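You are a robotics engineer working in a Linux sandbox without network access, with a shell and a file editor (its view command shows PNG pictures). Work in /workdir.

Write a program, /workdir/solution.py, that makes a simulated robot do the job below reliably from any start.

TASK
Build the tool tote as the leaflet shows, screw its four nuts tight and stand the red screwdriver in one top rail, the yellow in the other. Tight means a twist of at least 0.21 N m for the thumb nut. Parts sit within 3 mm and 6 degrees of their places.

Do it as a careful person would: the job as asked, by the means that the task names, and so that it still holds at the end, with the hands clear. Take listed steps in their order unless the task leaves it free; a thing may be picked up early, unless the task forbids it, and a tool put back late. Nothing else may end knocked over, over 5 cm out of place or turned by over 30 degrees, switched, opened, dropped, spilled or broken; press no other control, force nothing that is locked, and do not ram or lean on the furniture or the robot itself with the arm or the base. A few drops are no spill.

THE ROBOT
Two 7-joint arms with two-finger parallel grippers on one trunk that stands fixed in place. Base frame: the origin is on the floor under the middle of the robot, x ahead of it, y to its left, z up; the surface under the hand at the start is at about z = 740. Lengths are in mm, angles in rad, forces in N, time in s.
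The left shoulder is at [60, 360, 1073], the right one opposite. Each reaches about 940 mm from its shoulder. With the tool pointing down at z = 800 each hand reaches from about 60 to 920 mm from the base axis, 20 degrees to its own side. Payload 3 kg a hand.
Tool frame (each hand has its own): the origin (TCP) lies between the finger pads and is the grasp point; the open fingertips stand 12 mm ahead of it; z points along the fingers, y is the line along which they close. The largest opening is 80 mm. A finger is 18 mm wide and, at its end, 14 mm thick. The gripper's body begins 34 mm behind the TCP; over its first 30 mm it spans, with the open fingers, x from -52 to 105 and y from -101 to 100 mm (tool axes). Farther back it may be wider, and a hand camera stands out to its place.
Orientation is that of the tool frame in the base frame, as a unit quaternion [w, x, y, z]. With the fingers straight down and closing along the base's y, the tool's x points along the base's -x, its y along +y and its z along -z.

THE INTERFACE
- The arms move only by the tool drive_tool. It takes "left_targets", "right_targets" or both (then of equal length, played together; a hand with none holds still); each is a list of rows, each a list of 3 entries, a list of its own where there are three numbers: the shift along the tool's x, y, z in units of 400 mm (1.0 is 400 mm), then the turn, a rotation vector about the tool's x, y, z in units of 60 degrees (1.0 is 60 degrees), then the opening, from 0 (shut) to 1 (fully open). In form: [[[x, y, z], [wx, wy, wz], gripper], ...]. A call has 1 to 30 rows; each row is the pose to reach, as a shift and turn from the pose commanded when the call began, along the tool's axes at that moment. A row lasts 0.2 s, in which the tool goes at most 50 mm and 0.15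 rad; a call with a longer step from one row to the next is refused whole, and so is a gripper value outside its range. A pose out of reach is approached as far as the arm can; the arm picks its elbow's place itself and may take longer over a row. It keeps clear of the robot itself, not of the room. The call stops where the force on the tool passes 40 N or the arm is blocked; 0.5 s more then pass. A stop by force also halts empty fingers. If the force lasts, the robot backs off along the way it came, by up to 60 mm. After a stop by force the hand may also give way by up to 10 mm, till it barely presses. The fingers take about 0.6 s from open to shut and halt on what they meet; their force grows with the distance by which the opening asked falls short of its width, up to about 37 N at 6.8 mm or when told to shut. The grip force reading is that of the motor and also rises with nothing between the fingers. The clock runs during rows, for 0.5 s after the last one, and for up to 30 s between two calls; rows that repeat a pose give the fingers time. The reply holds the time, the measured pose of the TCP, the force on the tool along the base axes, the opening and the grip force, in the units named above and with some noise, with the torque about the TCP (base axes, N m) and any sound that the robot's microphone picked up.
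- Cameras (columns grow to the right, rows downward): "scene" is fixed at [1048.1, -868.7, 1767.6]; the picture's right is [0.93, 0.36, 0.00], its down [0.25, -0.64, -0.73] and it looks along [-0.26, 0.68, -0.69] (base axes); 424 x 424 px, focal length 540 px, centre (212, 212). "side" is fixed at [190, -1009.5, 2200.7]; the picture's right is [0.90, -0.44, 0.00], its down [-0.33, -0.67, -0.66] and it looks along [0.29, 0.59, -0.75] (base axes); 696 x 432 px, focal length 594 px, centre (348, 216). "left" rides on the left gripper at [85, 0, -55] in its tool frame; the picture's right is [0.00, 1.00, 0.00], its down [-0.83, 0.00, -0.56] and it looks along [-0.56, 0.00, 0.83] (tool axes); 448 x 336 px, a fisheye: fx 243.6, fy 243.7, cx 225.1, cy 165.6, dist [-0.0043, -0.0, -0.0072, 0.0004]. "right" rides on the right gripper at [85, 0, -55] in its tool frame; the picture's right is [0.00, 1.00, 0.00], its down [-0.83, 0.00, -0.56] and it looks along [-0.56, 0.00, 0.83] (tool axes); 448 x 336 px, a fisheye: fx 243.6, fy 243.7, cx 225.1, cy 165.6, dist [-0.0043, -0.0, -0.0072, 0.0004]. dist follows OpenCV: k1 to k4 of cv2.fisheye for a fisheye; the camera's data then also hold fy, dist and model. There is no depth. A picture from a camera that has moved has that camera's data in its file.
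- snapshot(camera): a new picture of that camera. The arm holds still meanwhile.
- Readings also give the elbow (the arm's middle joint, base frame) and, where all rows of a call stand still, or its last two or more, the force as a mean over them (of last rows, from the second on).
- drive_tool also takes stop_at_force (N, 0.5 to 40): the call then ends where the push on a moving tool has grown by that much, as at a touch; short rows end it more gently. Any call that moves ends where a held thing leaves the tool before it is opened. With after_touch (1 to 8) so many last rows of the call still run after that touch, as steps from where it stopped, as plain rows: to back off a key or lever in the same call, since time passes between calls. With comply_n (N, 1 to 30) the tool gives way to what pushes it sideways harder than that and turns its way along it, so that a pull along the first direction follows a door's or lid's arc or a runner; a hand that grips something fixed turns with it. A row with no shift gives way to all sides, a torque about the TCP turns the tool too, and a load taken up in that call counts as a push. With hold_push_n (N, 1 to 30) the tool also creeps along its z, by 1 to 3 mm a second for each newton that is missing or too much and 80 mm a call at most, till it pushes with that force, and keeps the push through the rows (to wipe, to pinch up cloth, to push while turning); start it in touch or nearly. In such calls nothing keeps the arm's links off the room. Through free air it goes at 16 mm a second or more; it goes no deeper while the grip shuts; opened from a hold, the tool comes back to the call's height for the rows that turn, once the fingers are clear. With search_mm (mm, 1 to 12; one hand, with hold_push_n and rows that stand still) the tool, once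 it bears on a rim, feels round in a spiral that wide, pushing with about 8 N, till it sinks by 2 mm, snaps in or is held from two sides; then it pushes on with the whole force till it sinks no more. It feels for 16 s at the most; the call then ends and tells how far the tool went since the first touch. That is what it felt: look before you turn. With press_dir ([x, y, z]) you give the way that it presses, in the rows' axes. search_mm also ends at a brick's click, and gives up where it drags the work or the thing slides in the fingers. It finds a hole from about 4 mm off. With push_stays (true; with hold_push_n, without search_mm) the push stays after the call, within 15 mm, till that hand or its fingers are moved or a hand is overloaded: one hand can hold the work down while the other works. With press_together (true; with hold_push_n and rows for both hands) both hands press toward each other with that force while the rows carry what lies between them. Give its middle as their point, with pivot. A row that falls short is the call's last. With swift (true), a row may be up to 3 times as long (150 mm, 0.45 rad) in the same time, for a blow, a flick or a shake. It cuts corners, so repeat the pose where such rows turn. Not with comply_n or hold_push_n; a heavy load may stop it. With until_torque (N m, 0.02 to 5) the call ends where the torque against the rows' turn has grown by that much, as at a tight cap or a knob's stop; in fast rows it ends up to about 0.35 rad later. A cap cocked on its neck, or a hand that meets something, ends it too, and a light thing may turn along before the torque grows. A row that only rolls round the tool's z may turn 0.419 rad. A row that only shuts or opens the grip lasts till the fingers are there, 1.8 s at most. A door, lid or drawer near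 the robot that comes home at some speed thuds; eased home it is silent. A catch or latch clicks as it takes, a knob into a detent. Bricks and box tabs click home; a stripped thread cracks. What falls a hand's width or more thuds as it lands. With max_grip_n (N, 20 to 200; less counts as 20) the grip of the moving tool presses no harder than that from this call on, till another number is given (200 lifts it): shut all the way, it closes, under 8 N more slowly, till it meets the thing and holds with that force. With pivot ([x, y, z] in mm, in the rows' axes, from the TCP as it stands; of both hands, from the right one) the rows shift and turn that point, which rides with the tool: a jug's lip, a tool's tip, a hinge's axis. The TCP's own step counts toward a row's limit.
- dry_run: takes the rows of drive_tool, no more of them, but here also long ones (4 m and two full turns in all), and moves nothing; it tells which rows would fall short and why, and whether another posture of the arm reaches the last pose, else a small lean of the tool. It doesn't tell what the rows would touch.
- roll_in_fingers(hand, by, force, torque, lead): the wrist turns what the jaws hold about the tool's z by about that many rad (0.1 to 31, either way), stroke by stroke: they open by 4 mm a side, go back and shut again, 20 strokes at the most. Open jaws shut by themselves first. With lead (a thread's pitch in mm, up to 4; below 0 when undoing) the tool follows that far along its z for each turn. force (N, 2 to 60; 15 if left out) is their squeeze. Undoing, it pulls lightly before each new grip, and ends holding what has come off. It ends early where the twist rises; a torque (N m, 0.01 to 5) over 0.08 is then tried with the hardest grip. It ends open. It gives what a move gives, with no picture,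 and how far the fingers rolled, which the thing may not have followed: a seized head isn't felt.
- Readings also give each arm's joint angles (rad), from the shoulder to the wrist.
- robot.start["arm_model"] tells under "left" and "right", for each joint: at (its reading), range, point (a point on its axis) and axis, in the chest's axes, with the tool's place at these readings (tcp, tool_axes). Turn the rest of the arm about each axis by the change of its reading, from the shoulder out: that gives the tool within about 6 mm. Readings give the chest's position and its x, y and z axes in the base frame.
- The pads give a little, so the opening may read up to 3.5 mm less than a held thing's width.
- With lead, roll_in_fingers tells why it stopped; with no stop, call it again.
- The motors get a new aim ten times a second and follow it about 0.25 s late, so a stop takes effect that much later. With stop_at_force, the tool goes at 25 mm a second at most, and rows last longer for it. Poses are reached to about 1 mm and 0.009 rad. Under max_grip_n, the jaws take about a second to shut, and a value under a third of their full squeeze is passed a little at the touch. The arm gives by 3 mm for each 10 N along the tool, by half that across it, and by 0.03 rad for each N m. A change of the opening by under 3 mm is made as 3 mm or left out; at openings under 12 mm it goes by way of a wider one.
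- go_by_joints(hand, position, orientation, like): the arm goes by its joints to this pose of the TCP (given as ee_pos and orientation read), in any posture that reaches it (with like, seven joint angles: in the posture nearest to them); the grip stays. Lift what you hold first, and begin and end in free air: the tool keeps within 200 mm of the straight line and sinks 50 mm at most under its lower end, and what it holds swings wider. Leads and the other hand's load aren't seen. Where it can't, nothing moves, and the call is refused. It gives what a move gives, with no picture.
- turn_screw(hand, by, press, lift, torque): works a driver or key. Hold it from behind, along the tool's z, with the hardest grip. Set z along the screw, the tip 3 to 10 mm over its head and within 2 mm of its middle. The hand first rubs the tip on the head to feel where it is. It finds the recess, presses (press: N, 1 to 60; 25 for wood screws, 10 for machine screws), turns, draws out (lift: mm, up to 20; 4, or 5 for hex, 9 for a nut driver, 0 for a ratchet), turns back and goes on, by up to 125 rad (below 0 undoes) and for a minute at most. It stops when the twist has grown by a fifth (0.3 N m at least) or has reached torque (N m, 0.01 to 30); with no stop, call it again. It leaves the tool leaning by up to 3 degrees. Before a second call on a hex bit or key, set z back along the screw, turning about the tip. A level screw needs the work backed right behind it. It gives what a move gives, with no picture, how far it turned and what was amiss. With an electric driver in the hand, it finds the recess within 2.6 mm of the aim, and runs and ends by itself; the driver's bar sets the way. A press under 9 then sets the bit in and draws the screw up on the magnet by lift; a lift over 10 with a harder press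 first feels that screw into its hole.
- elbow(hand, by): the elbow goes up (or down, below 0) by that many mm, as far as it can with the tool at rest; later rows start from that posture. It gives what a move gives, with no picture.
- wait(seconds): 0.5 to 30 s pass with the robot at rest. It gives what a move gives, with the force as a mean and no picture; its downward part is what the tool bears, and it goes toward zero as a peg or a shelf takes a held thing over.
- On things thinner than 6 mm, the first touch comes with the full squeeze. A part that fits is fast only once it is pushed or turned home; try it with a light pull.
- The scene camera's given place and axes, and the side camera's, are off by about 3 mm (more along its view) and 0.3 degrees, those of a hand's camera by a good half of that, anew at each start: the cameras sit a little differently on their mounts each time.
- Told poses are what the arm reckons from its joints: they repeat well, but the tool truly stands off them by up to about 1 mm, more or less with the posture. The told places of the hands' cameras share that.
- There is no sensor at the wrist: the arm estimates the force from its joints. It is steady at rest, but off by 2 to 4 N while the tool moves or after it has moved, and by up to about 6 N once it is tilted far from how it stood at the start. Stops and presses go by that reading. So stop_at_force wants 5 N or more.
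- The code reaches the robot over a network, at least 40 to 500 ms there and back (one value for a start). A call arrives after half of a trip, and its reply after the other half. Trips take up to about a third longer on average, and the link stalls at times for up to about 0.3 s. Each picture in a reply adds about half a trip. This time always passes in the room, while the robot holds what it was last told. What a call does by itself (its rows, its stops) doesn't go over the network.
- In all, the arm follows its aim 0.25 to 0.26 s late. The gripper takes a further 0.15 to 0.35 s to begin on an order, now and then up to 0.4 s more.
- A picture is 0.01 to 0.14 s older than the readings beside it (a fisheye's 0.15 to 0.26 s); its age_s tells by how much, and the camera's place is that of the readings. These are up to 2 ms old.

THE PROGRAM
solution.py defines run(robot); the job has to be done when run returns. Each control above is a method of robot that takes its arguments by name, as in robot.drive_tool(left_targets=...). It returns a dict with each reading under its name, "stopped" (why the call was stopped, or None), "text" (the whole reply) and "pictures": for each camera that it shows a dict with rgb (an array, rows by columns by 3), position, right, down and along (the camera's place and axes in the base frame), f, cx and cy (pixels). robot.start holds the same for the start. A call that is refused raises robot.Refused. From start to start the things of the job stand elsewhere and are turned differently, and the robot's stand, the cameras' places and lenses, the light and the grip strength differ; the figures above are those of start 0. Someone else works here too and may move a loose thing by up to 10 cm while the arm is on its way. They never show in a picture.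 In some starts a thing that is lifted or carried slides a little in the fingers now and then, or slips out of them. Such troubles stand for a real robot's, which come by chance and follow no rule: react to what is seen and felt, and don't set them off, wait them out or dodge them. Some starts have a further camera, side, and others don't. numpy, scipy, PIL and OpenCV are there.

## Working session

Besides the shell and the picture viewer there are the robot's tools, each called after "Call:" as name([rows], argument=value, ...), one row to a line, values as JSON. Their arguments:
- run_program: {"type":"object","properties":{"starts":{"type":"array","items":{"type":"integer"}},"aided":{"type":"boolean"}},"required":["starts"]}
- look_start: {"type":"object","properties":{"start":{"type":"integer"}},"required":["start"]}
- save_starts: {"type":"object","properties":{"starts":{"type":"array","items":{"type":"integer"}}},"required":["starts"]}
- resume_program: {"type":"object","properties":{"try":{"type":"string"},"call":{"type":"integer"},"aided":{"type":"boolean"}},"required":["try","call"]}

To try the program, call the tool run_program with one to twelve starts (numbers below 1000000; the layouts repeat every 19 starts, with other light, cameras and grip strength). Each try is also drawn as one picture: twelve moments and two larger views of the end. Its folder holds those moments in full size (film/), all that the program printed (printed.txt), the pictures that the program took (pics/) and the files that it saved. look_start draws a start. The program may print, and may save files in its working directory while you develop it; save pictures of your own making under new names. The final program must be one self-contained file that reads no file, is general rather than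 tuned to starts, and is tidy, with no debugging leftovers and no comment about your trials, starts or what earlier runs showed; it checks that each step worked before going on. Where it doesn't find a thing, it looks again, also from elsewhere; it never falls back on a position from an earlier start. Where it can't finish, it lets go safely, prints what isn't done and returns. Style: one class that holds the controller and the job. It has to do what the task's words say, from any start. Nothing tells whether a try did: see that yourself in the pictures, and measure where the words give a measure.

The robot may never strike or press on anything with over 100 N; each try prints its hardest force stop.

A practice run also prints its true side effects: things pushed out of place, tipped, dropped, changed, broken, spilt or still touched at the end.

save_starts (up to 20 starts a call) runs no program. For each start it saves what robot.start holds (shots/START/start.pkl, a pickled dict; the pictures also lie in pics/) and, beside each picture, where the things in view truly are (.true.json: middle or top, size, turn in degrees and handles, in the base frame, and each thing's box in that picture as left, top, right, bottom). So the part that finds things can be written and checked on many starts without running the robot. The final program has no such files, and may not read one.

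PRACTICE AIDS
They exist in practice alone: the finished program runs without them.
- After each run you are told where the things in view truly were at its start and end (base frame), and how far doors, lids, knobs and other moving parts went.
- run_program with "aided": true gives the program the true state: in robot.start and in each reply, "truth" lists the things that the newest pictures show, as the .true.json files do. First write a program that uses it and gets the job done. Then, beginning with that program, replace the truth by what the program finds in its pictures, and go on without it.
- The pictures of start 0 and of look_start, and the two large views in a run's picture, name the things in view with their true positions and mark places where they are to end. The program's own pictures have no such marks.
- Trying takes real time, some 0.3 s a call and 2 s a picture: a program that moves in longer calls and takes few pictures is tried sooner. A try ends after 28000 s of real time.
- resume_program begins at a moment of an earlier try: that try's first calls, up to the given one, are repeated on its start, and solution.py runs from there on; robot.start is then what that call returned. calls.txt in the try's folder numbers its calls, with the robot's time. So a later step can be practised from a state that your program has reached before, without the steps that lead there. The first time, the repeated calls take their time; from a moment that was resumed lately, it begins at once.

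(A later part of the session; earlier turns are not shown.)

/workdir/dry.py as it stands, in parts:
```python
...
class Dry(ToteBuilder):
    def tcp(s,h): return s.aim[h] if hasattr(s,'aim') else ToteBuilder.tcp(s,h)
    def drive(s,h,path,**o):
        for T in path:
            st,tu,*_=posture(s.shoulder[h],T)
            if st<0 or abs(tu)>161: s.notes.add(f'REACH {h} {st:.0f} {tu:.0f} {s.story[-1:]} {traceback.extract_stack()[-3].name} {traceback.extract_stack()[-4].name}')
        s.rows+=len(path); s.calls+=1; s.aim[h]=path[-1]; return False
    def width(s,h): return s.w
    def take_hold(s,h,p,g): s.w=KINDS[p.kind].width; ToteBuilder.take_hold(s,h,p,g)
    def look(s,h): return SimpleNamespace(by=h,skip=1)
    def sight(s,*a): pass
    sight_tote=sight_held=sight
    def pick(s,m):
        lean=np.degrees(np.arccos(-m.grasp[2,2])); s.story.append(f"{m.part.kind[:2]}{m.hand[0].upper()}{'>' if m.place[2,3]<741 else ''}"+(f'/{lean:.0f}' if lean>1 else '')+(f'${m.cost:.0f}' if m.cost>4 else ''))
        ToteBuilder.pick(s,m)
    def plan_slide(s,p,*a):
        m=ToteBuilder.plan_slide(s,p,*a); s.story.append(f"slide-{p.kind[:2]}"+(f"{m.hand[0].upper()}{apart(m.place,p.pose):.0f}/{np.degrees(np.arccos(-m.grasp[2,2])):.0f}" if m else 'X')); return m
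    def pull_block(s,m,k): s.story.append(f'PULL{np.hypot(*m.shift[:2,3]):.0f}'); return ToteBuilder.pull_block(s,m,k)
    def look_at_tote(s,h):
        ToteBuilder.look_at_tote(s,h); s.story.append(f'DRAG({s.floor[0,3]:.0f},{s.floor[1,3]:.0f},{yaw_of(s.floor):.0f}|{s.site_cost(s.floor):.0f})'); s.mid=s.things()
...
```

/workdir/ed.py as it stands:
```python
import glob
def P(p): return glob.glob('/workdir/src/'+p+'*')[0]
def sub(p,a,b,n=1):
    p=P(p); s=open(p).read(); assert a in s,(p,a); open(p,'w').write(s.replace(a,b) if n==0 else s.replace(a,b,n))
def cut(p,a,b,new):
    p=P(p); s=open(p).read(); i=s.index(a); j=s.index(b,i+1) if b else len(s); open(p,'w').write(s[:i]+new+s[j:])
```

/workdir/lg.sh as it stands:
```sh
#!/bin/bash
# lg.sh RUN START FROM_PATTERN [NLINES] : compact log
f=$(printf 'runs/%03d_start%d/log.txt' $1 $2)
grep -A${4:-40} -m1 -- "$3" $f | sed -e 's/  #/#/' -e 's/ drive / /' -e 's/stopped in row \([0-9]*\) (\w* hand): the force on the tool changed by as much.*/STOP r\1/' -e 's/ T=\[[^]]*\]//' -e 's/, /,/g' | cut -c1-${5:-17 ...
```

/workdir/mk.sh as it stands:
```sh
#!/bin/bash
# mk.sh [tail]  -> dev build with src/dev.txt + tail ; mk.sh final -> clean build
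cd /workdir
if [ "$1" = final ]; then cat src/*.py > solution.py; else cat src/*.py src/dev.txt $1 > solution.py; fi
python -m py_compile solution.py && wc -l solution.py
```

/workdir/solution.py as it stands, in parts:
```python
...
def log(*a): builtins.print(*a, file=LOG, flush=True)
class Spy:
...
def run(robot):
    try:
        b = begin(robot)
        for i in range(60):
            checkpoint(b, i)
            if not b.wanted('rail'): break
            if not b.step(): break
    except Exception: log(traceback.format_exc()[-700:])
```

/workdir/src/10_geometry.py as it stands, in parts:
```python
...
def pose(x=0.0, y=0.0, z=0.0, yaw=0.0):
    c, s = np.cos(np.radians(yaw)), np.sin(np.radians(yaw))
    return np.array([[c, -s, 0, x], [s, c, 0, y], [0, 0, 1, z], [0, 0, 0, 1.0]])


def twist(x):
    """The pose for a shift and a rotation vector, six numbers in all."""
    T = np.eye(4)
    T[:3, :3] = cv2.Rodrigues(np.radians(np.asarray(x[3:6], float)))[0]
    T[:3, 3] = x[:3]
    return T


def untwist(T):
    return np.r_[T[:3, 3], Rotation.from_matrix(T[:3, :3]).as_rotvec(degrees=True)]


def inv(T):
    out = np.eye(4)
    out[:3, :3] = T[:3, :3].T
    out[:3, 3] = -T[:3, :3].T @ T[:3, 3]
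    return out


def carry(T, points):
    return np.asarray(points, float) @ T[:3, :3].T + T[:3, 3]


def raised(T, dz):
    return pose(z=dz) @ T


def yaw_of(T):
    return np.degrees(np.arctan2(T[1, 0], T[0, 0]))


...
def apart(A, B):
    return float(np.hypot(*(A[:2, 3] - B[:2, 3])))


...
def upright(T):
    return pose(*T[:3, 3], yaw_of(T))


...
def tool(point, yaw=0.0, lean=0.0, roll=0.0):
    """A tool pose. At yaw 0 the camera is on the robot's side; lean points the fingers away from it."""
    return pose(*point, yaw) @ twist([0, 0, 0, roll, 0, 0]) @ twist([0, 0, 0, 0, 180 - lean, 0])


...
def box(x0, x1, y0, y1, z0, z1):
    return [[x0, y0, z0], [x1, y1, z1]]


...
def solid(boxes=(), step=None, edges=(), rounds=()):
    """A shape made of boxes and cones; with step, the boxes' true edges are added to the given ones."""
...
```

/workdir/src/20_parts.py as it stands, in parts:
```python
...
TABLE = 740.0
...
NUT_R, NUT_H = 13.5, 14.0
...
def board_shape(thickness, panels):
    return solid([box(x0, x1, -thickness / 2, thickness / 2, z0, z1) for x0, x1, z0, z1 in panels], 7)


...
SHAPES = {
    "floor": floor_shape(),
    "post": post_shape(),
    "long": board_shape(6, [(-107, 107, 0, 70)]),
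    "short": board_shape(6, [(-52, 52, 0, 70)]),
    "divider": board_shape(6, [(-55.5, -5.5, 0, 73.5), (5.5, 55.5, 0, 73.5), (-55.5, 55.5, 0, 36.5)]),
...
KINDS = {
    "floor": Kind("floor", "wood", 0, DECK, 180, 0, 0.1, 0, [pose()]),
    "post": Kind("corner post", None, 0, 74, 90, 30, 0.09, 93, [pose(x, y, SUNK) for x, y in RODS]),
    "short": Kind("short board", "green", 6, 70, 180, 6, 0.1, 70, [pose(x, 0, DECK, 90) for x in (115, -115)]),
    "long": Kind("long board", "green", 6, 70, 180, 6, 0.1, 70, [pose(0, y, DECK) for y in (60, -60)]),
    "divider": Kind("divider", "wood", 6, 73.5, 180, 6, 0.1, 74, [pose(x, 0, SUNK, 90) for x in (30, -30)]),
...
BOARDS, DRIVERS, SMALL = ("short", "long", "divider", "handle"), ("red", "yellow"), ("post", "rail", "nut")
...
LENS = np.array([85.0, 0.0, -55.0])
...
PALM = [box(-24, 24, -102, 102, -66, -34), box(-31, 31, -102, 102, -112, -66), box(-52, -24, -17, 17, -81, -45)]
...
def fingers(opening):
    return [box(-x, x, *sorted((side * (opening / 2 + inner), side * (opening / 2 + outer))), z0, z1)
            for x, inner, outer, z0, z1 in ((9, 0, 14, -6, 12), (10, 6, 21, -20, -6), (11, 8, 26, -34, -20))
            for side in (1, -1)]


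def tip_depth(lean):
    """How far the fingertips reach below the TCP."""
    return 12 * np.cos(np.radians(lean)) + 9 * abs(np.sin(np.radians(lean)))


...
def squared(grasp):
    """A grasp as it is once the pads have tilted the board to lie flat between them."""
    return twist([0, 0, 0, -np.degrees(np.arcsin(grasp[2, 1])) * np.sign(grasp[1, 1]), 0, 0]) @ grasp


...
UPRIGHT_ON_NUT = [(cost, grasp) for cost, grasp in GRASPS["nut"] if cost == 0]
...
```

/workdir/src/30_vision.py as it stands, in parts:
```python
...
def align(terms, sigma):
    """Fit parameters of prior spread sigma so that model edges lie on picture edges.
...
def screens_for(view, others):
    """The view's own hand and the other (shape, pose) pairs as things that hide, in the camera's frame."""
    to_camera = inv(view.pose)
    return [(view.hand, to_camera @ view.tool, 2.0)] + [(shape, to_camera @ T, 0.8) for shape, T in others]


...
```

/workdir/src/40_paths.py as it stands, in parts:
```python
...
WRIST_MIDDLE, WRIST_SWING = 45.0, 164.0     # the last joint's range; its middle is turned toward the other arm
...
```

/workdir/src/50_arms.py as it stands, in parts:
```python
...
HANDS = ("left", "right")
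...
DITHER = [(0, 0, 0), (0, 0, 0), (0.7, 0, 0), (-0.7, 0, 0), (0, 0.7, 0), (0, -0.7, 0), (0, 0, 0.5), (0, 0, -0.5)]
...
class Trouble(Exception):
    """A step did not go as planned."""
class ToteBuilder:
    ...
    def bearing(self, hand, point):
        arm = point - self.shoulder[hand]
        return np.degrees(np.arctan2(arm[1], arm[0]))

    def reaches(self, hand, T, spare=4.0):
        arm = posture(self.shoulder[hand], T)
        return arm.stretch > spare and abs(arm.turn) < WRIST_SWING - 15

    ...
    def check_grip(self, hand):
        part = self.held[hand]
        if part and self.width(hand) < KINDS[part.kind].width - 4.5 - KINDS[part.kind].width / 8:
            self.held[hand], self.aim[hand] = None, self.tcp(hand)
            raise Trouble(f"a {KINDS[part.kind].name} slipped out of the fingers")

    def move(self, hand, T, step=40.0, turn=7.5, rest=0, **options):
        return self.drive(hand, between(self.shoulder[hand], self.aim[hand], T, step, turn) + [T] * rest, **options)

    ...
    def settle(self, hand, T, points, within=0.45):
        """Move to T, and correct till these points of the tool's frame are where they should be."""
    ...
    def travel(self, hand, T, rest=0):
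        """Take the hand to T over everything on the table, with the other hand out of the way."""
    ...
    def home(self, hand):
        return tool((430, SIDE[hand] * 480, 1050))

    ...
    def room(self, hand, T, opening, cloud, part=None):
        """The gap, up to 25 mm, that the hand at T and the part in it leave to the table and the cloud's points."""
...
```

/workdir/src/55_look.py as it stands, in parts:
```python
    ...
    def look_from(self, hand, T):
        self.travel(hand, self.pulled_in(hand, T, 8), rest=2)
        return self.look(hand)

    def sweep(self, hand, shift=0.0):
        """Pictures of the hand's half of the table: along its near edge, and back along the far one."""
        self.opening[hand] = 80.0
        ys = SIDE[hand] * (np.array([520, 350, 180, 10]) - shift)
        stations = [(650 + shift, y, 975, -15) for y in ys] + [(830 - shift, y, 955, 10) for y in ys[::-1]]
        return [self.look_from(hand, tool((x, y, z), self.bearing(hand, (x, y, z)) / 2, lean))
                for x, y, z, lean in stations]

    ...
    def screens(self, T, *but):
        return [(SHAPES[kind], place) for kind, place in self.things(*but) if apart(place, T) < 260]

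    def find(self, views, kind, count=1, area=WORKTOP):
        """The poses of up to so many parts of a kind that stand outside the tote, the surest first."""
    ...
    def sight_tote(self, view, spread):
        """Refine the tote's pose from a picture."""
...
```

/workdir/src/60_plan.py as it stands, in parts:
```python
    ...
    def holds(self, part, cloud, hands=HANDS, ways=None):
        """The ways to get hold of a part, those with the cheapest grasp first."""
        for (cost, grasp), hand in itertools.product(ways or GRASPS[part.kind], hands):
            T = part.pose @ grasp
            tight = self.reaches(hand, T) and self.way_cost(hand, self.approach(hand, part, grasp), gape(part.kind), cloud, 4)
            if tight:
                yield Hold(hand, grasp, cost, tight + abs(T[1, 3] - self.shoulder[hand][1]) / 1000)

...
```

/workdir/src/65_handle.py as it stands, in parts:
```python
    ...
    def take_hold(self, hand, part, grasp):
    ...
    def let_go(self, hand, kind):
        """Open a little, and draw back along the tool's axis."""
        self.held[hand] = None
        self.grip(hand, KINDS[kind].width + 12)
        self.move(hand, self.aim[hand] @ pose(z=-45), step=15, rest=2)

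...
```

```bash
cd /workdir
python - <<'E'
from ed import sub,cut
# boards: short cross edges count more
sub('20','''def board_shape(thickness, panels):
    return solid([box(x0, x1, -thickness / 2, thickness / 2, z0, z1) for x0, x1, z0, z1 in panels], 7)
''','''def board_shape(thickness, panels):
    """A board whose few edges across its thickness count threefold, as they alone place it when seen edge-on."""
    shape = solid([box(x0, x1, -thickness / 2, thickness / 2, z0, z1) for x0, x1, z0, z1 in panels], 7)
    across = shape.edges[:, 0, 1] != shape.edges[:, 1, 1]
    return shape._replace(edges=np.repeat(shape.edges, np.where(across, 3, 1), 0))
''')
sub('20','[(-45, 13.5), (-60, 13.5), (60, 13.5)]','[(-45, 15), (-60, 15), (60, 15)]')
sub('20','tip_depth(lean) + 1.5','tip_depth(lean) + 3')
cut('30','def fit(','',"""def fit_all(placed, views, sigma, others=()):
    \"\"\"Refine (shape, pose) pairs as one rigid body; sigma is along and about the first one's axes.

    Gives the first one's new pose, the share of edge pieces that were found, and the spread that is left.
    \"\"\"
    first = placed[0][1]
    terms = [(v, shape, lambda x, A=inv(v.pose) @ first, B=inv(first) @ T: A @ twist(x) @ B,
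              screens_for(v, [*others, *placed[:i], *placed[i + 1:]]))
             for v in views for i, (shape, T) in enumerate(placed)]
    x, quality, spread = align(terms, sigma)
    return first @ twist(x), quality, spread


def fit(shape, T, views, sigma, others=()):
    return fit_all([(shape, T)], views, sigma, others)


""")
cut('50','    def drive(','    def check_grip','''    def drive(self, hand, path, **options):
        """Take the tool through the poses, one to a row. Tells whether it was stopped by a force."""
        for first in range(0, len(path), 20):
            start, part = self.aim[hand], path[first:first + 20]
            steps = [untwist(inv(start) @ T) for T in part]
            rows = [[(s[:3] / 400).tolist(), (s[3:] / 60).tolist(), self.opening[hand] / 80] for s in steps]
            self.now = self.robot.drive_tool(**{hand + "_targets": rows}, **options)
            stopped, tcp = self.now["stopped"], self.tcp(hand)
            touched = bool(stopped) and "as much as was asked" in self.now["text"]
            self.aim[hand] = nearest_on([start] + part, tcp) if touched else part[-1]
            miss = untwist(inv(self.aim[hand]) @ tcp)
            shift, turn = np.linalg.norm(miss[:3]), np.linalg.norm(miss[3:])
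            short = "out of reach" in self.now["text"]
            if short or (stopped and not touched) or (not touched and (shift > 1.8 or turn > 1)):
                self.aim[hand] = tcp
            self.check_grip(hand)
            if short or (not options and (stopped or shift > 12 or turn > 5)):
                raise Trouble(f"the {hand} arm did not get where it was sent")
            if stopped:
                return True
        return False

''')
sub('40','''def between(''','''def nearest_on(path, T):
    """The pose on a path that lies nearest to T."""
    poses = [A @ twist(share * untwist(inv(A) @ B)) for A, B in zip(path, path[1:]) for share in np.linspace(0, 1, 21)]
    return min(poses, key=lambda P: np.linalg.norm(untwist(inv(P) @ T)))


def between(''')
sub('50','''        other = HANDS[hand == "left"]
        if apart(self.aim[other], self.home(other)) > 5 and apart(T, self.home(hand)) > 5:
''','''        other = OTHER[hand]
        if not self.held[other] and apart(self.aim[other], self.home(other)) > 8 and apart(T, self.home(hand)) > 8:
''')
sub('50','''SIDE = {"left": 1, "right": -1}
''','''OTHER = {"left": "right", "right": "left"}
SIDE = {"left": 1, "right": -1}
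''')
sub('50','return arm.stretch > spare and abs','return spare < arm.stretch < 460 and abs')
cut('55','    def sight(self','','''    def sight(self, hand, part, spread):
        """Refine a loose part's pose from a new picture; a board's together with its neighbours in the rack."""
        view, info = self.look(hand), KINDS[part.kind]
        start = pose(*part.pose[:2, 3], TABLE + info.foot, yaw_of(part.pose))
        if part.kind in BOARDS:
            rest = [p for p in self.loose if p.kind in BOARDS and p is not part]
            placed = [(SHAPES[part.kind], start)] + [(SHAPES[p.kind], p.pose) for p in rest]
            T, quality, left = fit_all(placed, [view], (spread, spread, 0.5, 0.1, 0.1, spread / 4),
                                       self.screens(start, part, *rest))
            log("rack", untwist(inv(start) @ T), round(quality, 2), left)
            for p in rest + [p for p in self.stands if p.kind == "rack"]:
                p.pose = pose(*(T @ inv(start) @ p.pose)[:2, 3], p.pose[2, 3], yaw_of(T @ inv(start) @ p.pose))
            start, spread = T, 0.4
        lean = 1.0 if part.kind in BOARDS + DRIVERS else 0.1
        sigma = (spread, spread, 0.5, lean, lean if part.kind in DRIVERS else 0.1, spread / 2 if info.turn else 0)
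        T, quality, left = fit(SHAPES[part.kind], start, [view], sigma, self.screens(start, part))
        log("sight", part.kind, untwist(inv(part.pose) @ T), round(quality, 2), left)
        if quality < 0.3:
            raise Trouble(f"a {info.name} is not where it was")
        part.pose = T

    def tote_in(self, view, spread):
        """Where a picture shows the tote."""
        held = [(SHAPES[p.kind], self.tcp(h) @ p.grasp) for h, p in self.held.items() if p]
        other = solid(PALM + fingers(self.width(OTHER[view.by]))), self.tcp(OTHER[view.by])
        sigma = (spread, spread, 1, 0.2, 0.2, spread / 3)
        T, quality, left = fit(self.tote(), self.floor, [view], sigma, held + [other])
        log("tote", view.by, untwist(inv(self.floor) @ T), round(quality, 2), left)
        if quality < 0.3:
            raise Trouble("the tote is not where it was")
        return T

    def lookout(self, hand):
        """A pose from which the hand sees, from the side, what the other hand holds."""
        holder, part = self.aim[OTHER[hand]], self.held[OTHER[hand]]
        target = carry(holder @ part.grasp, (0, 0, 20))
        ahead = LENS + 340 * np.array([-np.sin(np.radians(52)), 0, np.cos(np.radians(52))])
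        cloud = self.cloud()
        spots = [tool(target, yaw, lean) @ pose(*-ahead) for yaw in range(-150, 151, 15) for lean in (25, 15)]
        spots = [T for T in spots if SIDE[hand] * (T[1, 3] - holder[1, 3]) > 80 and self.reaches(hand, T, 15)
                 and self.room(hand, T, 80, cloud) > 20]
        return min(spots, default=None, key=lambda T: abs(T[:2, 1] @ holder[:2, 1]) + apart(T, self.home(hand)) / 1000
                   - T[2, 2] * 2)

    def side_views(self, hand, spread):
        """The other hand's picture, if it stands by to look, placed so that it agrees on where the tote is."""
        if apart(self.aim[OTHER[hand]], self.home(OTHER[hand])) < 8:
            return []
        view = self.look(OTHER[hand])
        view.pose = self.floor @ inv(self.tote_in(view, spread)) @ view.pose
        return [view]

    def sight_held(self, views, spread):
        """Refine how the held part sits in the fingers, which leave it free only between their pads."""
        own, part = views[0], self.held[views[0].by]
        tote = [(self.tote(), self.floor)]
        terms = [(v, SHAPES[part.kind], lambda x, A=inv(v.pose) @ own.tool: A @ twist(x) @ part.grasp,
                  screens_for(v, tote if v is own else tote + [(own.hand, own.tool)])) for v in views]
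        best = None
        for size in (spread, 7):
            found = align(terms, (size, 0.4, size, min(size, 3) if part.kind in DRIVERS else 0.4, size, 0.4))
            log("held", part.kind, found[0], round(found[1], 2), found[2])
            best = found if best is None or found[1] > best[1] + 0.1 else best
            if best[1] > 0.7:
                break
        if best[1] < 0.3:
            raise Trouble(f"a {KINDS[part.kind].name} has moved in the fingers")
        part.grasp = twist(best[0]) @ part.grasp
''')
sub('65','''        part.grasp = inv(squared(grasp))
''','''        miss = untwist(inv(self.tcp(hand)) @ upright(part.pose) @ grasp)
        part.grasp = twist(miss * (1, 0, 1, 0, 1, 0)) @ inv(squared(grasp))
''')
sub('65','self.sight_held(self.look(hand), 3)','self.sight_held([self.look(hand)], 3)')
cut('65','    def put_in(','    def slide_board','''    def line_up(self, hand, seat, height, spread):
        """Bring the held part to this height over the seat. Gives the tool's pose for the seat itself."""
        part = self.held[hand]
        ends = SHAPES[part.kind].boxes.reshape(-1, 3)[:, :1].max(initial=0) * np.array([[1, 0, 0], [-1, 0, 0]])
        for _ in range(5):
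            own = self.look(hand)
            self.floor = self.tote_in(own, spread)
            self.sight_held([own] + self.side_views(hand, 2), spread)
            goal = upright(self.floor @ seat) @ inv(part.grasp)
            miss = carry(raised(goal, height) @ part.grasp, ends) - carry(self.tcp(hand) @ part.grasp, ends)
            across, down = np.linalg.norm(miss[:, :2], axis=1).max(), -miss[:, 2].mean()
            log("miss", round(across, 2), round(down, 1))
            if across > 2 and down > 2:
                self.move(hand, raised(goal, height + down), step=10, turn=3)
            if across > 0.5 or abs(down) > 2:
                self.settle(hand, raised(goal, height), carry(part.grasp, ends))
            if across < 1.5 and abs(down) < 2:
                break
            spread = 1
        return goal

    def bring_over(self, move, seat):
        """Take a part and hold it well above its seat, with the other hand looking on where its own camera can't tell."""
        hand, part = move.hand, move.part
        self.pick(move)
        self.travel(hand, raised(self.floor @ seat, KINDS[part.kind].entry + HOVER) @ inv(part.grasp), rest=2)
        spot = self.lookout(OTHER[hand]) if part.kind in BOARDS + DRIVERS else None
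        if spot is not None:
            self.opening[OTHER[hand]] = 80.0
            self.travel(OTHER[hand], spot, rest=2)

    def put_in(self, move):
        """Take a part and lower it into its seat."""
        hand, part, info = move.hand, move.part, KINDS[move.part.kind]
        seat = inv(self.floor) @ move.place
        self.bring_over(move, seat)
        height = info.entry
        for attempt, (dx, dy, yaw) in enumerate(DITHER):
            goal = self.line_up(hand, seat @ pose(dx, dy, 0, yaw), height + 5, 1 if attempt else 3)
            self.move(hand, raised(goal, -4), step=5, stop_at_force=8)
            height = self.tcp(hand)[2, 3] - goal[2, 3]
            log("height", part.kind, attempt, round(height, 1))
            if height < 2.3:
                break
            self.move(hand, raised(self.aim[hand], 5), step=5, rest=2)
        else:
            raise Trouble(f"a {info.name} does not go into its place")
        self.let_go(hand, part.kind)
        own = self.look(hand)
        self.floor = self.tote_in(own, 1.5)
        T, quality, left = fit(SHAPES[part.kind], self.floor @ seat, [own] + self.side_views(hand, 2),
                               (1, 1, 2, 1.5, 1.5, 1.5 * bool(info.turn)),
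                               self.screens(self.floor @ seat) + [(own.hand, own.tool)])
        log("seated", part.kind, untwist(inv(self.floor @ seat) @ T), round(quality, 2), left)
        self.built.append(SimpleNamespace(kind=part.kind, seat=seat))

''')
sub('65','self.sight_tote(self.look_from(hand, tool(spot, self.bearing(hand, spot) / 2)), 9)','self.floor = self.tote_in(self.look_from(hand, tool(spot, self.bearing(hand, spot) / 2)), 9)')
sub('65','[start] * 3 + path','[start] * 8 + path')
sub('50','DITHER =','HOVER = 30.0                                                # how far above its entry a part is first looked at\nDITHER =')
sub('60','(0, entry / 2, entry + 25)','(0, entry / 2, entry + HOVER)')
sub('55',', q=quality','')
E
sed -i "s/    sight_tote=sight_held=sight/    sight_held=sight\n    def tote_in(s,*a): return s.floor\n    def side_views(s,*a): return []\n    def lookout(s,h):\n        T=ToteBuilder.lookout(s,h); s.story.append('NOLOOK' if T is None else '<%.0f>'%np.degrees(np.arcsin(abs(T[:2,1]@s.aim[OTHER[h]][:2,1])))); return T/; s/return SimpleNamespace(by=h,skip=1)/return SimpleNamespace(by=h,hand=0,tool=0)/" dry.py; python dry.py 13 3; ./mk.sh x/full.txt
```

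```text
13 poR poR DRAG(612,10,90|0) poR poR/20$6 shL <0> shL <0> loL <15> slide-loL60/0 loL <15> diL <0> diL <0> haL <30> raR raR nuR nuR nuR nuR reR/25$7 <0> yeR/20$5 <15> [657s cpu 10]
3 poR poR slide-raR30/0 raR> DRAG(650,-10,-70|0) poR poR/25$7 shL <5> shL <5> loL <5> slide-loL60/0 loL <5> diL <5> diL <5> haL <10> raR raR nuR nuR nuR nuR reR/10 <35> yeR/10 <10> [689s cpu 11]
1572 solution.py
```

```bash
cd /workdir; cat > x/roll.txt <<'E'
def run(robot):
    try:
        robot = Spy(robot); b = ToteBuilder(robot)
        views = b.sweep('right'); b.floor = b.find(views, 'floor')[0]
        b.loose = [SimpleNamespace(kind='nut', pose=T) for T in b.find(views, 'nut', 4)]
        nut = min(b.loose, key=lambda p: p.pose[0, 3])
        b.take_hold('right', nut, UPRIGHT_ON_NUT[0][1]); b.look('right')
        for kw in (dict(by=0.6), dict(by=1.5), dict(by=2.0), dict(by=4.0, lead=1.0, torque=0.3), dict(by=7.0, lead=1.0, torque=0.3)):
            q = robot.last['right_joint angles']
            r = robot.roll_in_fingers(hand='right', **kw)
            log(q[6], r['right_joint angles'][6], r['text'][-400:])
        b.look('right')
    except Exception: log(traceback.format_exc()[-700:])
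E
./mk.sh x/roll.txt
```

```text
1565 solution.py
```

Call:
run_program(starts=[3], aided=true)

```text
start 3: the program ran to its end; ended at 132 s after 31 calls; force stops 0; side effects: none; picture: runs/013_start3/film.png
truly, at the start (base frame, mm): tote floor middle [720.0, 44.0, 793.0], turned 175.0 degrees; slotted corner post middle [552.0, -130.0, 777.0], turned -17.0 degrees; slotted corner post middle [801.0, -295.0, 777.0], turned -92.0 degrees; slotted corner post middle [884.0, -86.0, 777.0], turned 32.0 degrees; slotted corner post middle [758.0, -88.0, 777.0], turned 106.0 degrees; long side board middle [722.0, 360.0, 781.0], turned -92.0 degrees; short end board middle [594.0, 294.0, 781.0], turned -92.0 degrees; notched divider middle [657.0, 290.0, 783.0], turned -92.0 degrees; long side board middle [785.0, 358.0, 781.0], turned -92.0 degrees; short end board middle [598.0, 434.0, 781.0], turned -92.0 degrees; notched divider middle [661.0, 434.0, 783.0], turned -92.0 degrees; handle board middle [848.0, 356.0, 820.0], turned -92.0 degrees; top rail middle [722.0, -150.0, 745.0], turned 91.0 degrees; short screwdriver middle [882.0, -384.0, 812.0], turned -92.0 degrees; top rail middle [746.0, -220.0, 745.0], turned -89.0 degrees; short screwdriver middle [886.0, -296.0, 812.0], turned -92.0 degrees
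truly, at the end (base frame, mm): tote floor middle [720.0, 44.0, 793.0], turned 175.0 degrees; slotted corner post middle [552.0, -130.0, 777.0], turned -17.0 degrees; slotted corner post middle [801.0, -295.0, 777.0], turned -92.0 degrees; slotted corner post middle [884.0, -86.0, 777.0], turned 32.0 degrees; slotted corner post middle [758.0, -88.0, 777.0], turned 106.0 degrees; long side board middle [722.0, 360.0, 781.0], turned -92.0 degrees; short end board middle [594.0, 294.0, 781.0], turned -92.0 degrees; notched divider middle [657.0, 290.0, 783.0], turned -92.0 degrees; long side board middle [785.0, 358.0, 781.0], turned -92.0 degrees; short end board middle [598.0, 434.0, 781.0], turned -92.0 degrees; notched divider middle [661.0, 434.0, 783.0], turned -92.0 degrees; handle board middle [848.0, 356.0, 820.0], turned -92.0 degrees; top rail middle [722.0, -150.0, 745.0], turned 91.0 degrees; short screwdriver middle [882.0, -384.0, 812.0], turned -92.0 degrees; top rail middle [746.0, -220.0, 745.0], turned -89.0 degrees; short screwdriver middle [886.0, -296.0, 812.0], turned -92.0 degrees
```

```bash
cd /workdir; grep -A30 'sight nut' runs/013_start3/log.txt | grep -E 'roll|sight|drive|^-?[0-9]' | cut -c1-420 | head -24; grep -E 'roll' runs/013_start3/calls.txt | cut -c1-200
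```

```text
sight nut [ 1.3  -1.21  0.1   0.    0.    0.  ] 0.69 [0.31 0.12 0.46 0.1  0.1  0.  ]
  #20 t=32.3 drive r [5] p=[568.2, -282.0, 800.4] F=[1.9, -1.8, 1.1] T=[0.22, 0.26, 0.11] w=48.9 g=0.1 
sight nut [ 0.92  0.55 -0.04 -0.   -0.    0.  ] 0.41 [0.4  0.12 0.41 0.1  0.1  0.  ]
  #22 t=33.5 drive r [1] p=[568.2, -282.0, 783.1] F=[1.8, -1.1, 0.6] T=[0.11, 0.22, 0.1] w=48.9 g=0.1 
  #23 t=35.5 drive r [7, 10] p=[568.7, -281.2, 755.1] F=[1.0, -1.0, 0.0] T=[0.04, 0.2, 0.06] w=48.9 g=0.0 
  #24 t=36.9 drive r [2] p=[568.7, -281.3, 755.2] F=[1.0, -1.0, 0.0] T=[0.05, 0.19, 0.06] w=26.5 g=44.1 
  #26 t=42.6 roll_ r [0.6] p=[568.2, -281.6, 755.0] F=[0.9, -0.7, 0.5] T=[0.13, 0.27, 0.03] w=41.6 g=0.1  fingers rolled: 0.593 strokes: 1
0.227 0.686 0.0]
fingers rolled: 0.593
  #27 t=50.4 roll_ r [1.5] p=[568.9, -281.1, 755.3] F=[1.1, -0.4, -0.5] T=[0.08, 0.2, 0.05] w=41.6 g=0.1  fingers rolled: 1.501 strokes: 2
0.686 1.876 002]
fingers rolled: 1.501
26 42.6 s roll_in_fingers
27 50.4 s roll_in_fingers
28 73.3 s roll_in_fingers
29 101.5 s roll_in_fingers
30 132.1 s roll_in_fingers
```

```bash
cd /workdir; grep -A60 '#26 t' runs/013_start3/log.txt | grep -vE '^(left|right|chest|time|truth)' | cut -c1-330 | head -40
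```

```text
  #26 t=42.6 roll_ r [0.6] p=[568.2, -281.6, 755.0] F=[0.9, -0.7, 0.5] T=[0.13, 0.27, 0.03] w=41.6 g=0.1  fingers rolled: 0.593 strokes: 1
0.227 0.686 0.0]
fingers rolled: 0.593
strokes: 1
  #27 t=50.4 roll_ r [1.5] p=[568.9, -281.1, 755.3] F=[1.1, -0.4, -0.5] T=[0.08, 0.2, 0.05] w=41.6 g=0.1  fingers rolled: 1.501 strokes: 2
0.686 1.876 002]
fingers rolled: 1.501
strokes: 2
  #28 t=73.3 roll_ r [2.0] p=[568.9, -280.6, 755.2] F=[1.1, -1.1, -0.4] T=[0.09, 0.08, 0.0] w=41.6 g=0.1  fingers rolled: 2.007 strokes: 2
1.876 1.773 05]
fingers rolled: 2.007
strokes: 2
  #29 t=101.5 roll_ r [4.0, 1.0, 0.3] p=[568.0, -279.7, 755.9] F=[1.7, -1.5, -0.6] T=[0.14, 0.26, 0.02] w=41.6 g=0.0  fingers rolled: 3.997 strokes: 3
1.773 -0.065 ]
fingers rolled: 3.997
strokes: 3
  #30 t=132.1 roll_ r [7.0, 1.0, 0.3] p=[567.1, -280.1, 757.1] F=[0.9, -1.8, 0.8] T=[0.21, 0.16, 0.11] w=41.6 g=0.1  fingers rolled: 6.999 strokes: 4
-0.065 0.485 0.002]
```

```bash
cd /workdir; cat > src/70_nuts.py <<'E'
    # ------------------------------------------------------------ the nuts

    def swing(self, hand, seat):
        """The tool's yaws between which the hand has most room to turn a nut, clockwise from the first."""
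        spot, cloud = carry(self.floor @ seat, (0, 0, NUT_GRIP)), self.cloud()
        middle = self.bearing(hand, spot) - SIDE[hand] * WRIST_MIDDLE
        runs = itertools.groupby(middle + np.arange(156, -157, -3),
                                 lambda yaw: self.room(hand, tool(spot, yaw), NUT_GAPE, cloud) > 6)
        yaws = max((list(run) for free, run in runs if free), key=len, default=[])
        if len(yaws) < 8:
            raise Trouble("there is no room to turn a thumb nut")
        return yaws[0], max(yaws[-1], yaws[0] - 130)

    def screw_on(self, move):
        hand, nut = move.hand, move.part
        seat = inv(self.floor) @ move.place
        first, last = self.swing(hand, seat)
        log("swing", first, last)
        seat = inv(self.floor) @ tool(carry(move.place, move.grasp[:3, 3]), first) @ inv(move.grasp)
        self.bring_over(move, seat)
        goal = self.line_up(hand, seat, KINDS["nut"].entry + 4, 3)
        self.move(hand, goal, step=4, stop_at_force=5)
        log("height nut", self.tcp(hand)[2, 3] - goal[2, 3])
        start = self.aim[hand]
        self.drive(hand, [start] * 4 + between(self.shoulder[hand], start, start @ pose(yaw=first - last)), hold_push_n=5)
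        log("height nut", self.tcp(hand)[2, 3] - goal[2, 3])
        self.held[hand] = None
        self.built.append(SimpleNamespace(kind="nut", seat=seat))
        height, turned = self.tcp(hand)[2, 3] - goal[2, 3], first - last
        for stroke in range(120):
            drop = (first - last) / 360
            height = max(0.0, height - drop)
            spot = carry(self.floor @ seat, (0, 0, NUT_GRIP + height))
            back = between(self.shoulder[hand], self.aim[hand], tool(spot, first), turn=8)
            self.drive(hand, [self.aim[hand]] + back + back[-1:], openings=[NUT_GAPE] * (len(back) + 1) + [0])
            if stroke % 6 == 0:
                self.tote_in(self.look(hand), 1.5)
            tight = self.move(hand, tool(spot - (0, 0, drop), last), turn=8, until_torque=0.3)
            turned += first - last
            log("stroke", stroke, round(turned / 360, 2), round(height, 1), tight)
            if tight and turned > 360 * 5 or turned > 360 * 12:
                break
        self.look(hand)
        self.let_go(hand, "nut")
        self.tote_in(self.look(hand), 1.5)

E
python - <<'E'
from ed import sub,cut
sub('20','NUT_R, NUT_H = 13.5, 14.0','NUT_R, NUT_H, NUT_GRIP, NUT_GAPE = 13.5, 14.0, 15.0, 36.0')
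sub('20','"nut": [(0, 15)]','"nut": [(0, NUT_GRIP)]')
sub('50','''    def drive(self, hand, path, **options):
        """Take the tool through the poses, one to a row. Tells whether it was stopped by a force."""
        for first in range(0, len(path), 20):
            start, part = self.aim[hand], path[first:first + 20]
            steps = [untwist(inv(start) @ T) for T in part]
            rows = [[(s[:3] / 400).tolist(), (s[3:] / 60).tolist(), self.opening[hand] / 80] for s in steps]
''','''    def drive(self, hand, path, openings=None, **options):
        """Take the tool through the poses, one to a row. Tells whether it was stopped by a force."""
        openings = openings or [self.opening[hand]] * len(path)
        self.opening[hand] = openings[-1]
        for first in range(0, len(path), 20):
            start, part = self.aim[hand], path[first:first + 20]
            steps = [untwist(inv(start) @ T) for T in part]
            rows = [[(s[:3] / 400).tolist(), (s[3:] / 60).tolist(), w / 80] for s, w in zip(steps, openings[first:])]
''')
sub('80','''            self.put_in(move)
''','''            (self.screw_on if kind == "nut" else self.put_in)(move)
''')
E
sed -i "s/            if not b.wanted('rail'): break/            if len(b.wanted('nut')) == 3: b.built += [SimpleNamespace(kind='nut', seat=s @ pose(z=-20)) for s in b.wanted('nut')]/" x/full.txt; cat x/full.txt; ./mk.sh x/full.txt
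```

```text
STATE = None
def checkpoint(b, i):
    pickle.dump((b.robot.n, {k: v for k, v in b.__dict__.items() if k not in ('robot', 'now')}), open(f'ck{i:02d}.pkl', 'wb'))
    log(f"== ck{i} call {b.robot.n} t={b.robot.last['time_s']} built {len(b.built) - 1} cpu {time.process_time():.0f}")
def begin(robot):
    robot = Spy(robot)
    if STATE:
        import base64
        robot.n, d = pickle.loads(base64.b64decode(STATE)); b = ToteBuilder.__new__(ToteBuilder); b.__dict__.update(d); b.robot = robot; b.now = robot.start
        return b
    b = ToteBuilder(robot); b.survey(); log('mount', untwist(b.mount['left']), untwist(b.mount['right']), 'floor', untwist(b.floor))
    return b
def run(robot):
    try:
        b = begin(robot)
        for i in range(60):
            checkpoint(b, i)
            if len(b.wanted('nut')) == 3: b.built += [SimpleNamespace(kind='nut', seat=s @ pose(z=-20)) for s in b.wanted('nut')]
            if not b.step(): break
    except Exception: log(traceback.format_exc()[-700:])
1620 solution.py
```

Call:
run_program(starts=[13,3,15,11], aided=true)

```text
start 13: the program ran to its end; ended at 243 s after 116 calls; force stops 0; side effects: tote floor is still touched; picture: runs/014_start13/film.png
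truly, at the start (base frame, mm): tote floor middle [722.0, 66.0, 793.0], turned -178.0 degrees; slotted corner post middle [842.0, -368.0, 777.0], turned -21.0 degrees; slotted corner post middle [861.0, -72.0, 777.0], turned 2.0 degrees; slotted corner post middle [590.0, -376.0, 777.0], turned -169.0 degrees; slotted corner post middle [782.0, -74.0, 777.0], turned -127.0 degrees; long side board middle [718.0, 339.0, 781.0], turned -94.0 degrees; short end board middle [588.0, 278.0, 781.0], turned -94.0 degrees; notched divider middle [650.0, 272.0, 783.0], turned -94.0 degrees; long side board middle [781.0, 335.0, 781.0], turned -94.0 degrees; short end board middle [597.0, 418.0, 781.0], turned -94.0 degrees; notched divider middle [660.0, 415.0, 783.0], turned -94.0 degrees; handle board middle [844.0, 331.0, 820.0], turned -94.0 degrees; top rail middle [784.0, -169.0, 745.0], turned 95.0 degrees; short screwdriver middle [927.0, -315.0, 812.0], turned -76.0 degrees; top rail middle [719.0, -301.0, 745.0], turned 150.0 degrees; short screwdriver middle [906.0, -230.0, 812.0], turned -76.0 degrees
truly, at the end (base frame, mm): tote floor middle [721.0, 65.0, 793.0], turned -178.0 degrees; slotted corner post middle [842.0, -368.0, 777.0], turned -21.0 degrees; slotted corner post middle [861.0, -72.0, 777.0], turned 2.0 degrees; slotted corner post middle [609.0, 0.0, 791.0], turned -178.0 degrees; slotted corner post middle [604.0, 121.0, 791.0], turned -178.0 degrees; long side board middle [718.0, 339.0, 781.0], turned -94.0 degrees; short end board middle [588.0, 278.0, 781.0], turned -94.0 degrees; notched divider middle [650.0, 272.0, 783.0], turned -94.0 degrees; long side board middle [781.0, 335.0, 781.0], turned -94.0 degrees; short end board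 middle [597.0, 418.0, 781.0], turned -94.0 degrees; notched divider middle [660.0, 415.0, 783.0], turned -94.0 degrees; handle board middle [844.0, 331.0, 820.0], turned -94.0 degrees; top rail middle [829.0, -188.0, 745.0], turned -180.0 degrees; short screwdriver middle [927.0, -315.0, 812.0], turned -76.0 degrees; top rail middle [719.0, -301.0, 745.0], turned 150.0 degrees; short screwdriver middle [906.0, -230.0, 812.0], turned -76.0 degrees

start 3: the program ran to its end; ended at 210 s after 125 calls; force stops 0; side effects: none; picture: runs/014_start3/film.png
truly, at the start (base frame, mm): tote floor middle [720.0, 44.0, 793.0], turned 175.0 degrees; slotted corner post middle [552.0, -130.0, 777.0], turned -17.0 degrees; slotted corner post middle [801.0, -295.0, 777.0], turned -92.0 degrees; slotted corner post middle [884.0, -86.0, 777.0], turned 32.0 degrees; slotted corner post middle [758.0, -88.0, 777.0], turned 106.0 degrees; long side board middle [722.0, 360.0, 781.0], turned -92.0 degrees; short end board middle [594.0, 294.0, 781.0], turned -92.0 degrees; notched divider middle [657.0, 290.0, 783.0], turned -92.0 degrees; long side board middle [785.0, 358.0, 781.0], turned -92.0 degrees; short end board middle [598.0, 434.0, 781.0], turned -92.0 degrees; notched divider middle [661.0, 434.0, 783.0], turned -92.0 degrees; handle board middle [848.0, 356.0, 820.0], turned -92.0 degrees; top rail middle [722.0, -150.0, 745.0], turned 91.0 degrees; short screwdriver middle [882.0, -384.0, 812.0], turned -92.0 degrees; top rail middle [746.0, -220.0, 745.0], turned -89.0 degrees; short screwdriver middle [886.0, -296.0, 812.0], turned -92.0 degrees
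truly, at the end (base frame, mm): tote floor middle [720.0, 44.0, 793.0], turned 175.0 degrees; slotted corner post middle [600.0, -7.0, 791.0], turned -5.0 degrees; slotted corner post middle [801.0, -295.0, 777.0], turned -92.0 degrees; slotted corner post middle [884.0, -86.0, 777.0], turned 32.0 degrees; slotted corner post middle [610.0, 113.0, 791.0], turned 85.0 degrees; long side board middle [722.0, 360.0, 781.0], turned -92.0 degrees; short end board middle [594.0, 294.0, 781.0], turned -92.0 degrees; notched divider middle [657.0, 290.0, 783.0], turned -92.0 degrees; long side board middle [785.0, 358.0, 781.0], turned -92.0 degrees; short end board middle [598.0, 434.0, 781.0], turned -92.0 degrees; notched divider middle [661.0, 434.0, 783.0], turned -92.0 degrees; handle board middle [848.0, 356.0, 820.0], turned -92.0 degrees; top rail middle [611.0, -370.0, 745.0], turned 135.0 degrees; short screwdriver middle [882.0, -384.0, 812.0], turned -92.0 degrees; top rail middle [746.0, -220.0, 745.0], turned -89.0 degrees; short screwdriver middle [886.0, -296.0, 812.0], turned -92.0 degrees

start 15: the program ran to its end; ended at 196 s after 119 calls; force stops 0; side effects: none; picture: runs/014_start15/film.png
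truly, at the start (base frame, mm): tote floor middle [705.0, 18.0, 793.0], turned -86.0 degrees; slotted corner post middle [761.0, -348.0, 777.0], turned -98.0 degrees; slotted corner post middle [580.0, -133.0, 777.0], turned -79.0 degrees; slotted corner post middle [864.0, -149.0, 777.0], turned -126.0 degrees; slotted corner post middle [672.0, -407.0, 777.0], turned -94.0 degrees; long side board middle [742.0, 342.0, 781.0], turned -78.0 degrees; short end board middle [634.0, 247.0, 781.0], turned -78.0 degrees; notched divider middle [696.0, 259.0, 783.0], turned -78.0 degrees; long side board middle [803.0, 356.0, 781.0], turned -78.0 degrees; short end board middle [604.0, 384.0, 781.0], turned -78.0 degrees; notched divider middle [665.0, 399.0, 783.0], turned -78.0 degrees; handle board middle [865.0, 369.0, 820.0], turned -78.0 degrees; top rail middle [735.0, -191.0, 745.0], turned 79.0 degrees; short screwdriver middle [929.0, -360.0, 812.0], turned -96.0 degrees; top rail middle [723.0, -282.0, 745.0], turned -89.0 degrees; short screwdriver middle [939.0, -272.0, 812.0], turned -96.0 degrees
truly, at the end (base frame, mm): tote floor middle [705.0, 17.0, 793.0], turned -86.0 degrees; slotted corner post middle [773.0, -93.0, 791.0], turned -86.0 degrees; slotted corner post middle [637.0, 128.0, 791.0], turned -86.0 degrees; slotted corner post middle [864.0, -149.0, 777.0], turned -126.0 degrees; slotted corner post middle [653.0, -102.0, 791.0], turned -86.0 degrees; long side board middle [742.0, 342.0, 781.0], turned -78.0 degrees; short end board middle [634.0, 247.0, 781.0], turned -78.0 degrees; notched divider middle [696.0, 259.0, 783.0], turned -78.0 degrees; long side board middle [803.0, 356.0, 781.0], turned -78.0 degrees; short end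 board middle [604.0, 384.0, 781.0], turned -78.0 degrees; notched divider middle [665.0, 399.0, 783.0], turned -78.0 degrees; handle board middle [865.0, 369.0, 820.0], turned -78.0 degrees; top rail middle [735.0, -191.0, 745.0], turned 79.0 degrees; short screwdriver middle [929.0, -360.0, 812.0], turned -96.0 degrees; top rail middle [723.0, -282.0, 745.0], turned -89.0 degrees; short screwdriver middle [939.0, -272.0, 812.0], turned -96.0 degrees

start 11: the program ran to its end; ended at 262 s after 130 calls; force stops 1, the hardest at 40 N; side effects: none; picture: runs/014_start11/film.png
truly, at the start (base frame, mm): tote floor middle [758.0, 44.0, 793.0], turned 176.0 degrees; slotted corner post middle [577.0, -143.0, 777.0], turned -82.0 degrees; slotted corner post middle [662.0, -325.0, 777.0], turned 31.0 degrees; slotted corner post middle [584.0, -85.0, 777.0], turned 176.0 degrees; slotted corner post middle [726.0, -328.0, 777.0], turned 35.0 degrees; long side board middle [718.0, 333.0, 781.0], turned -74.0 degrees; short end board middle [616.0, 231.0, 781.0], turned -74.0 degrees; notched divider middle [677.0, 246.0, 783.0], turned -74.0 degrees; long side board middle [779.0, 350.0, 781.0], turned -74.0 degrees; short end board middle [578.0, 366.0, 781.0], turned -74.0 degrees; notched divider middle [638.0, 385.0, 783.0], turned -74.0 degrees; handle board middle [839.0, 367.0, 820.0], turned -74.0 degrees; top rail middle [757.0, -140.0, 745.0], turned 109.0 degrees; short screwdriver middle [861.0, -343.0, 812.0], turned -114.0 degrees; top rail middle [711.0, -242.0, 745.0], turned -88.0 degrees; short screwdriver middle [896.0, -263.0, 812.0], turned -114.0 degrees
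truly, at the end (base frame, mm): tote floor middle [758.0, 44.0, 793.0], turned 176.0 degrees; slotted corner post middle [647.0, 112.0, 791.0], turned -94.0 degrees; slotted corner post middle [662.0, -325.0, 777.0], turned 31.0 degrees; slotted corner post middle [640.0, -8.0, 791.0], turned 176.0 degrees; slotted corner post middle [726.0, -328.0, 777.0], turned 35.0 degrees; long side board middle [718.0, 333.0, 781.0], turned -74.0 degrees; short end board middle [616.0, 231.0, 781.0], turned -74.0 degrees; notched divider middle [677.0, 246.0, 783.0], turned -74.0 degrees; long side board middle [779.0, 350.0, 781.0], turned -74.0 degrees; short end board middle [578.0, 366.0, 781.0], turned -74.0 degrees; notched divider middle [638.0, 385.0, 783.0], turned -74.0 degrees; handle board middle [839.0, 367.0, 820.0], turned -74.0 degrees; top rail middle [569.0, -291.0, 745.0], turned 180.0 degrees; short screwdriver middle [861.0, -343.0, 812.0], turned -114.0 degrees; top rail middle [711.0, -242.0, 745.0], turned -88.0 degrees; short screwdriver middle [896.0, -263.0, 812.0], turned -114.0 degrees
```

```bash
cd /workdir; cat > tl.sh <<'E'
#!/bin/bash
# tl.sh RUN START N : last N log lines before the traceback + error
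f=$(printf 'runs/%03d_start%d/log.txt' $1 $2)
grep -E '^(  #|==|[a-z]+ )' $f | grep -v ' pic ' | tail -${3:-8} | sed -e 's/  #/#/' -e 's/ drive / /' -e 's/stopped in row \([0-9]*\) (\w* hand): the force on the tool changed by as much.*/STOP r\1/' -e 's/ T=\[[^]]*\]//' -e 's/, /,/g' | cut -c1-${4:-190}
grep -E '^  File' $f | sed 's/.* in //' | tr '\n' '>'; tail -1 $f | cut -c1-150
E
chmod +x tl.sh; for s in 13 3 15 11; do ./tl.sh 14 $s 9; done
```

```text
sight rail [ 0.43  0.06 -0.32 -0.01  0.02 -0.11] 0.88 [0.12 0.08 0.21 0.1  0.09 0.1 ]
== ck3 call 109 t=227.4 built 2 cpu 14
#110 t=234.2 r [20] p=[605.4,122.1,935.0] F=[-0.5,-0.1,-0.1] w=52.2 g=0.0 
#111 t=236.4 r [3] p=[603.9,122.7,928.6] F=[-0.5,-0.8,-0.3] w=52.2 g=0.1 
sight post [ -1.08  -0.98 -13.42   0.22  -0.04  -0.67] 0.56 [0.4  0.17 0.47 0.1  0.1  0.67]
#113 t=238.9 r [6] p=[603.3,120.8,850.3] F=[-0.3,1.4,1.2] w=52.2 g=0.1 
sight post [ 0.49  0.47 -0.07 -0.    0.    0.41] 0.51 [0.38 0.14 0.44 0.09 0.1  0.48]
#115 t=240.4 r [1] p=[603.5,121.4,833.8] F=[-1.1,0.0,1.1] w=52.2 g=0.1 
#116 t=242.5 r [7,10] p=[604.1,120.8,813.0] F=[0.1,-1.1,1.4] w=52.2 g=0.0 STOP r7
run>step>bring_floor>drag_floor>take_hold>
#118 t=200.4 r [5] p=[579.6,-401.6,800.7] F=[0.7,-1.1,-0.6] w=63.7 g=0.0 
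sight rail [ 0.27 -0.44  0.33  0.    0.02 -0.02] 0.87 [0.18 0.07 0.19 0.1  0.08 0.08]
== ck4 call 119 t=200.4 built 2 cpu 14
#120 t=205.1 r [19] p=[601.3,-8.4,929.7] F=[1.4,-0.8,-0.1] w=51.8 g=0.0 
sight post [ -2.07   1.41 -13.6   -0.08   0.03   0.19] 0.44 [0.43 0.16 0.48 0.1  0.1  0.54]
#122 t=207.0 r [6] p=[600.0,-10.2,850.6] F=[1.3,-0.4,0.6] w=51.8 g=0.1 
sight post [-0.53 -0.12 -0.12 -0.02 -0.   -0.16] 0.41 [0.46 0.15 0.4  0.09 0.1  0.53]
#124 t=208.0 r [1] p=[599.9,-11.0,834.0] F=[1.1,-0.3,0.6] w=51.8 g=0.1 
#125 t=210.1 r [7,10] p=[600.1,-10.7,811.7] F=[1.7,-1.4,-0.2] w=51.8 g=0.0 STOP r7
run>step>bring_floor>drag_floor>take_hold>
tote right [-0.28 -0.1   0.11  0.01 -0.01 -0.06] 0.77 [0.09 0.09 0.11 0.07 0.06 0.03]
seated post [-0.07 -0.18 -0.42  0.02 -0.19 -0.22] 0.77 [0.51 0.18 0.33 0.15 0.4  0.34]
== ck3 call 113 t=186.6 built 3 cpu 13
#114 t=191.5 r [19] p=[638.1,127.5,929.5] F=[0.6,0.2,-0.9] w=51.8 g=0.1 
sight post [ -1.38   0.29 -13.92   0.03   0.04   0.6 ] 0.6 [0.38 0.19 0.46 0.09 0.1  0.76]
#116 t=193.3 r [6] p=[636.7,127.7,850.5] F=[1.4,1.0,0.2] w=51.8 g=0.1 
sight post [0.59 0.01 0.06 0.03 0.01 0.28] 0.55 [0.36 0.13 0.46 0.09 0.1  0.45]
#118 t=194.2 r [1] p=[637.1,128.1,834.2] F=[0.3,1.4,0.2] w=51.8 g=0.1 
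#119 t=196.2 r [7,10] p=[637.6,128.0,812.6] F=[0.9,1.8,-0.7] w=51.8 g=0.1 STOP r7
run>step>bring_floor>drag_floor>take_hold>
sight nut [ 0.72  0.43  0.09 -0.   -0.    0.  ] 0.61 [0.57 0.16 0.35 0.1  0.1  0.  ]
== ck4 call 123 t=248.7 built 2 cpu 15
#124 t=254.3 r [20] p=[639.6,-8.0,928.1] F=[0.1,-1.1,-0.5] w=51.7 g=0.1 
#125 t=255.6 r [2] p=[640.9,-9.6,929.9] F=[0.1,-0.8,-1.0] w=51.7 g=0.1 
sight post [ -2.29   0.97 -13.48   0.07   0.01   0.81] 0.57 [0.43 0.15 0.47 0.09 0.1  0.53]
#127 t=258.2 r [6] p=[640.3,-11.5,850.6] F=[0.1,-0.4,0.5] w=51.7 g=0.1 
sight post [ 0.16 -0.16 -0.02  0.04  0.   -0.16] 0.47 [0.47 0.15 0.4  0.09 0.1  0.59]
#129 t=259.8 r [1] p=[640.2,-11.5,833.7] F=[0.0,0.2,0.1] w=51.7 g=0.0 
#130 t=261.8 r [7,10] p=[640.1,-11.4,813.5] F=[0.4,-0.2,1.0] w=51.7 g=0.0 stopped in row 6 (right hand): the force on the tool passed its limit at 40 N (the readings are from after the stop)
run>step>bring_floor>drag_floor>take_hold>
```

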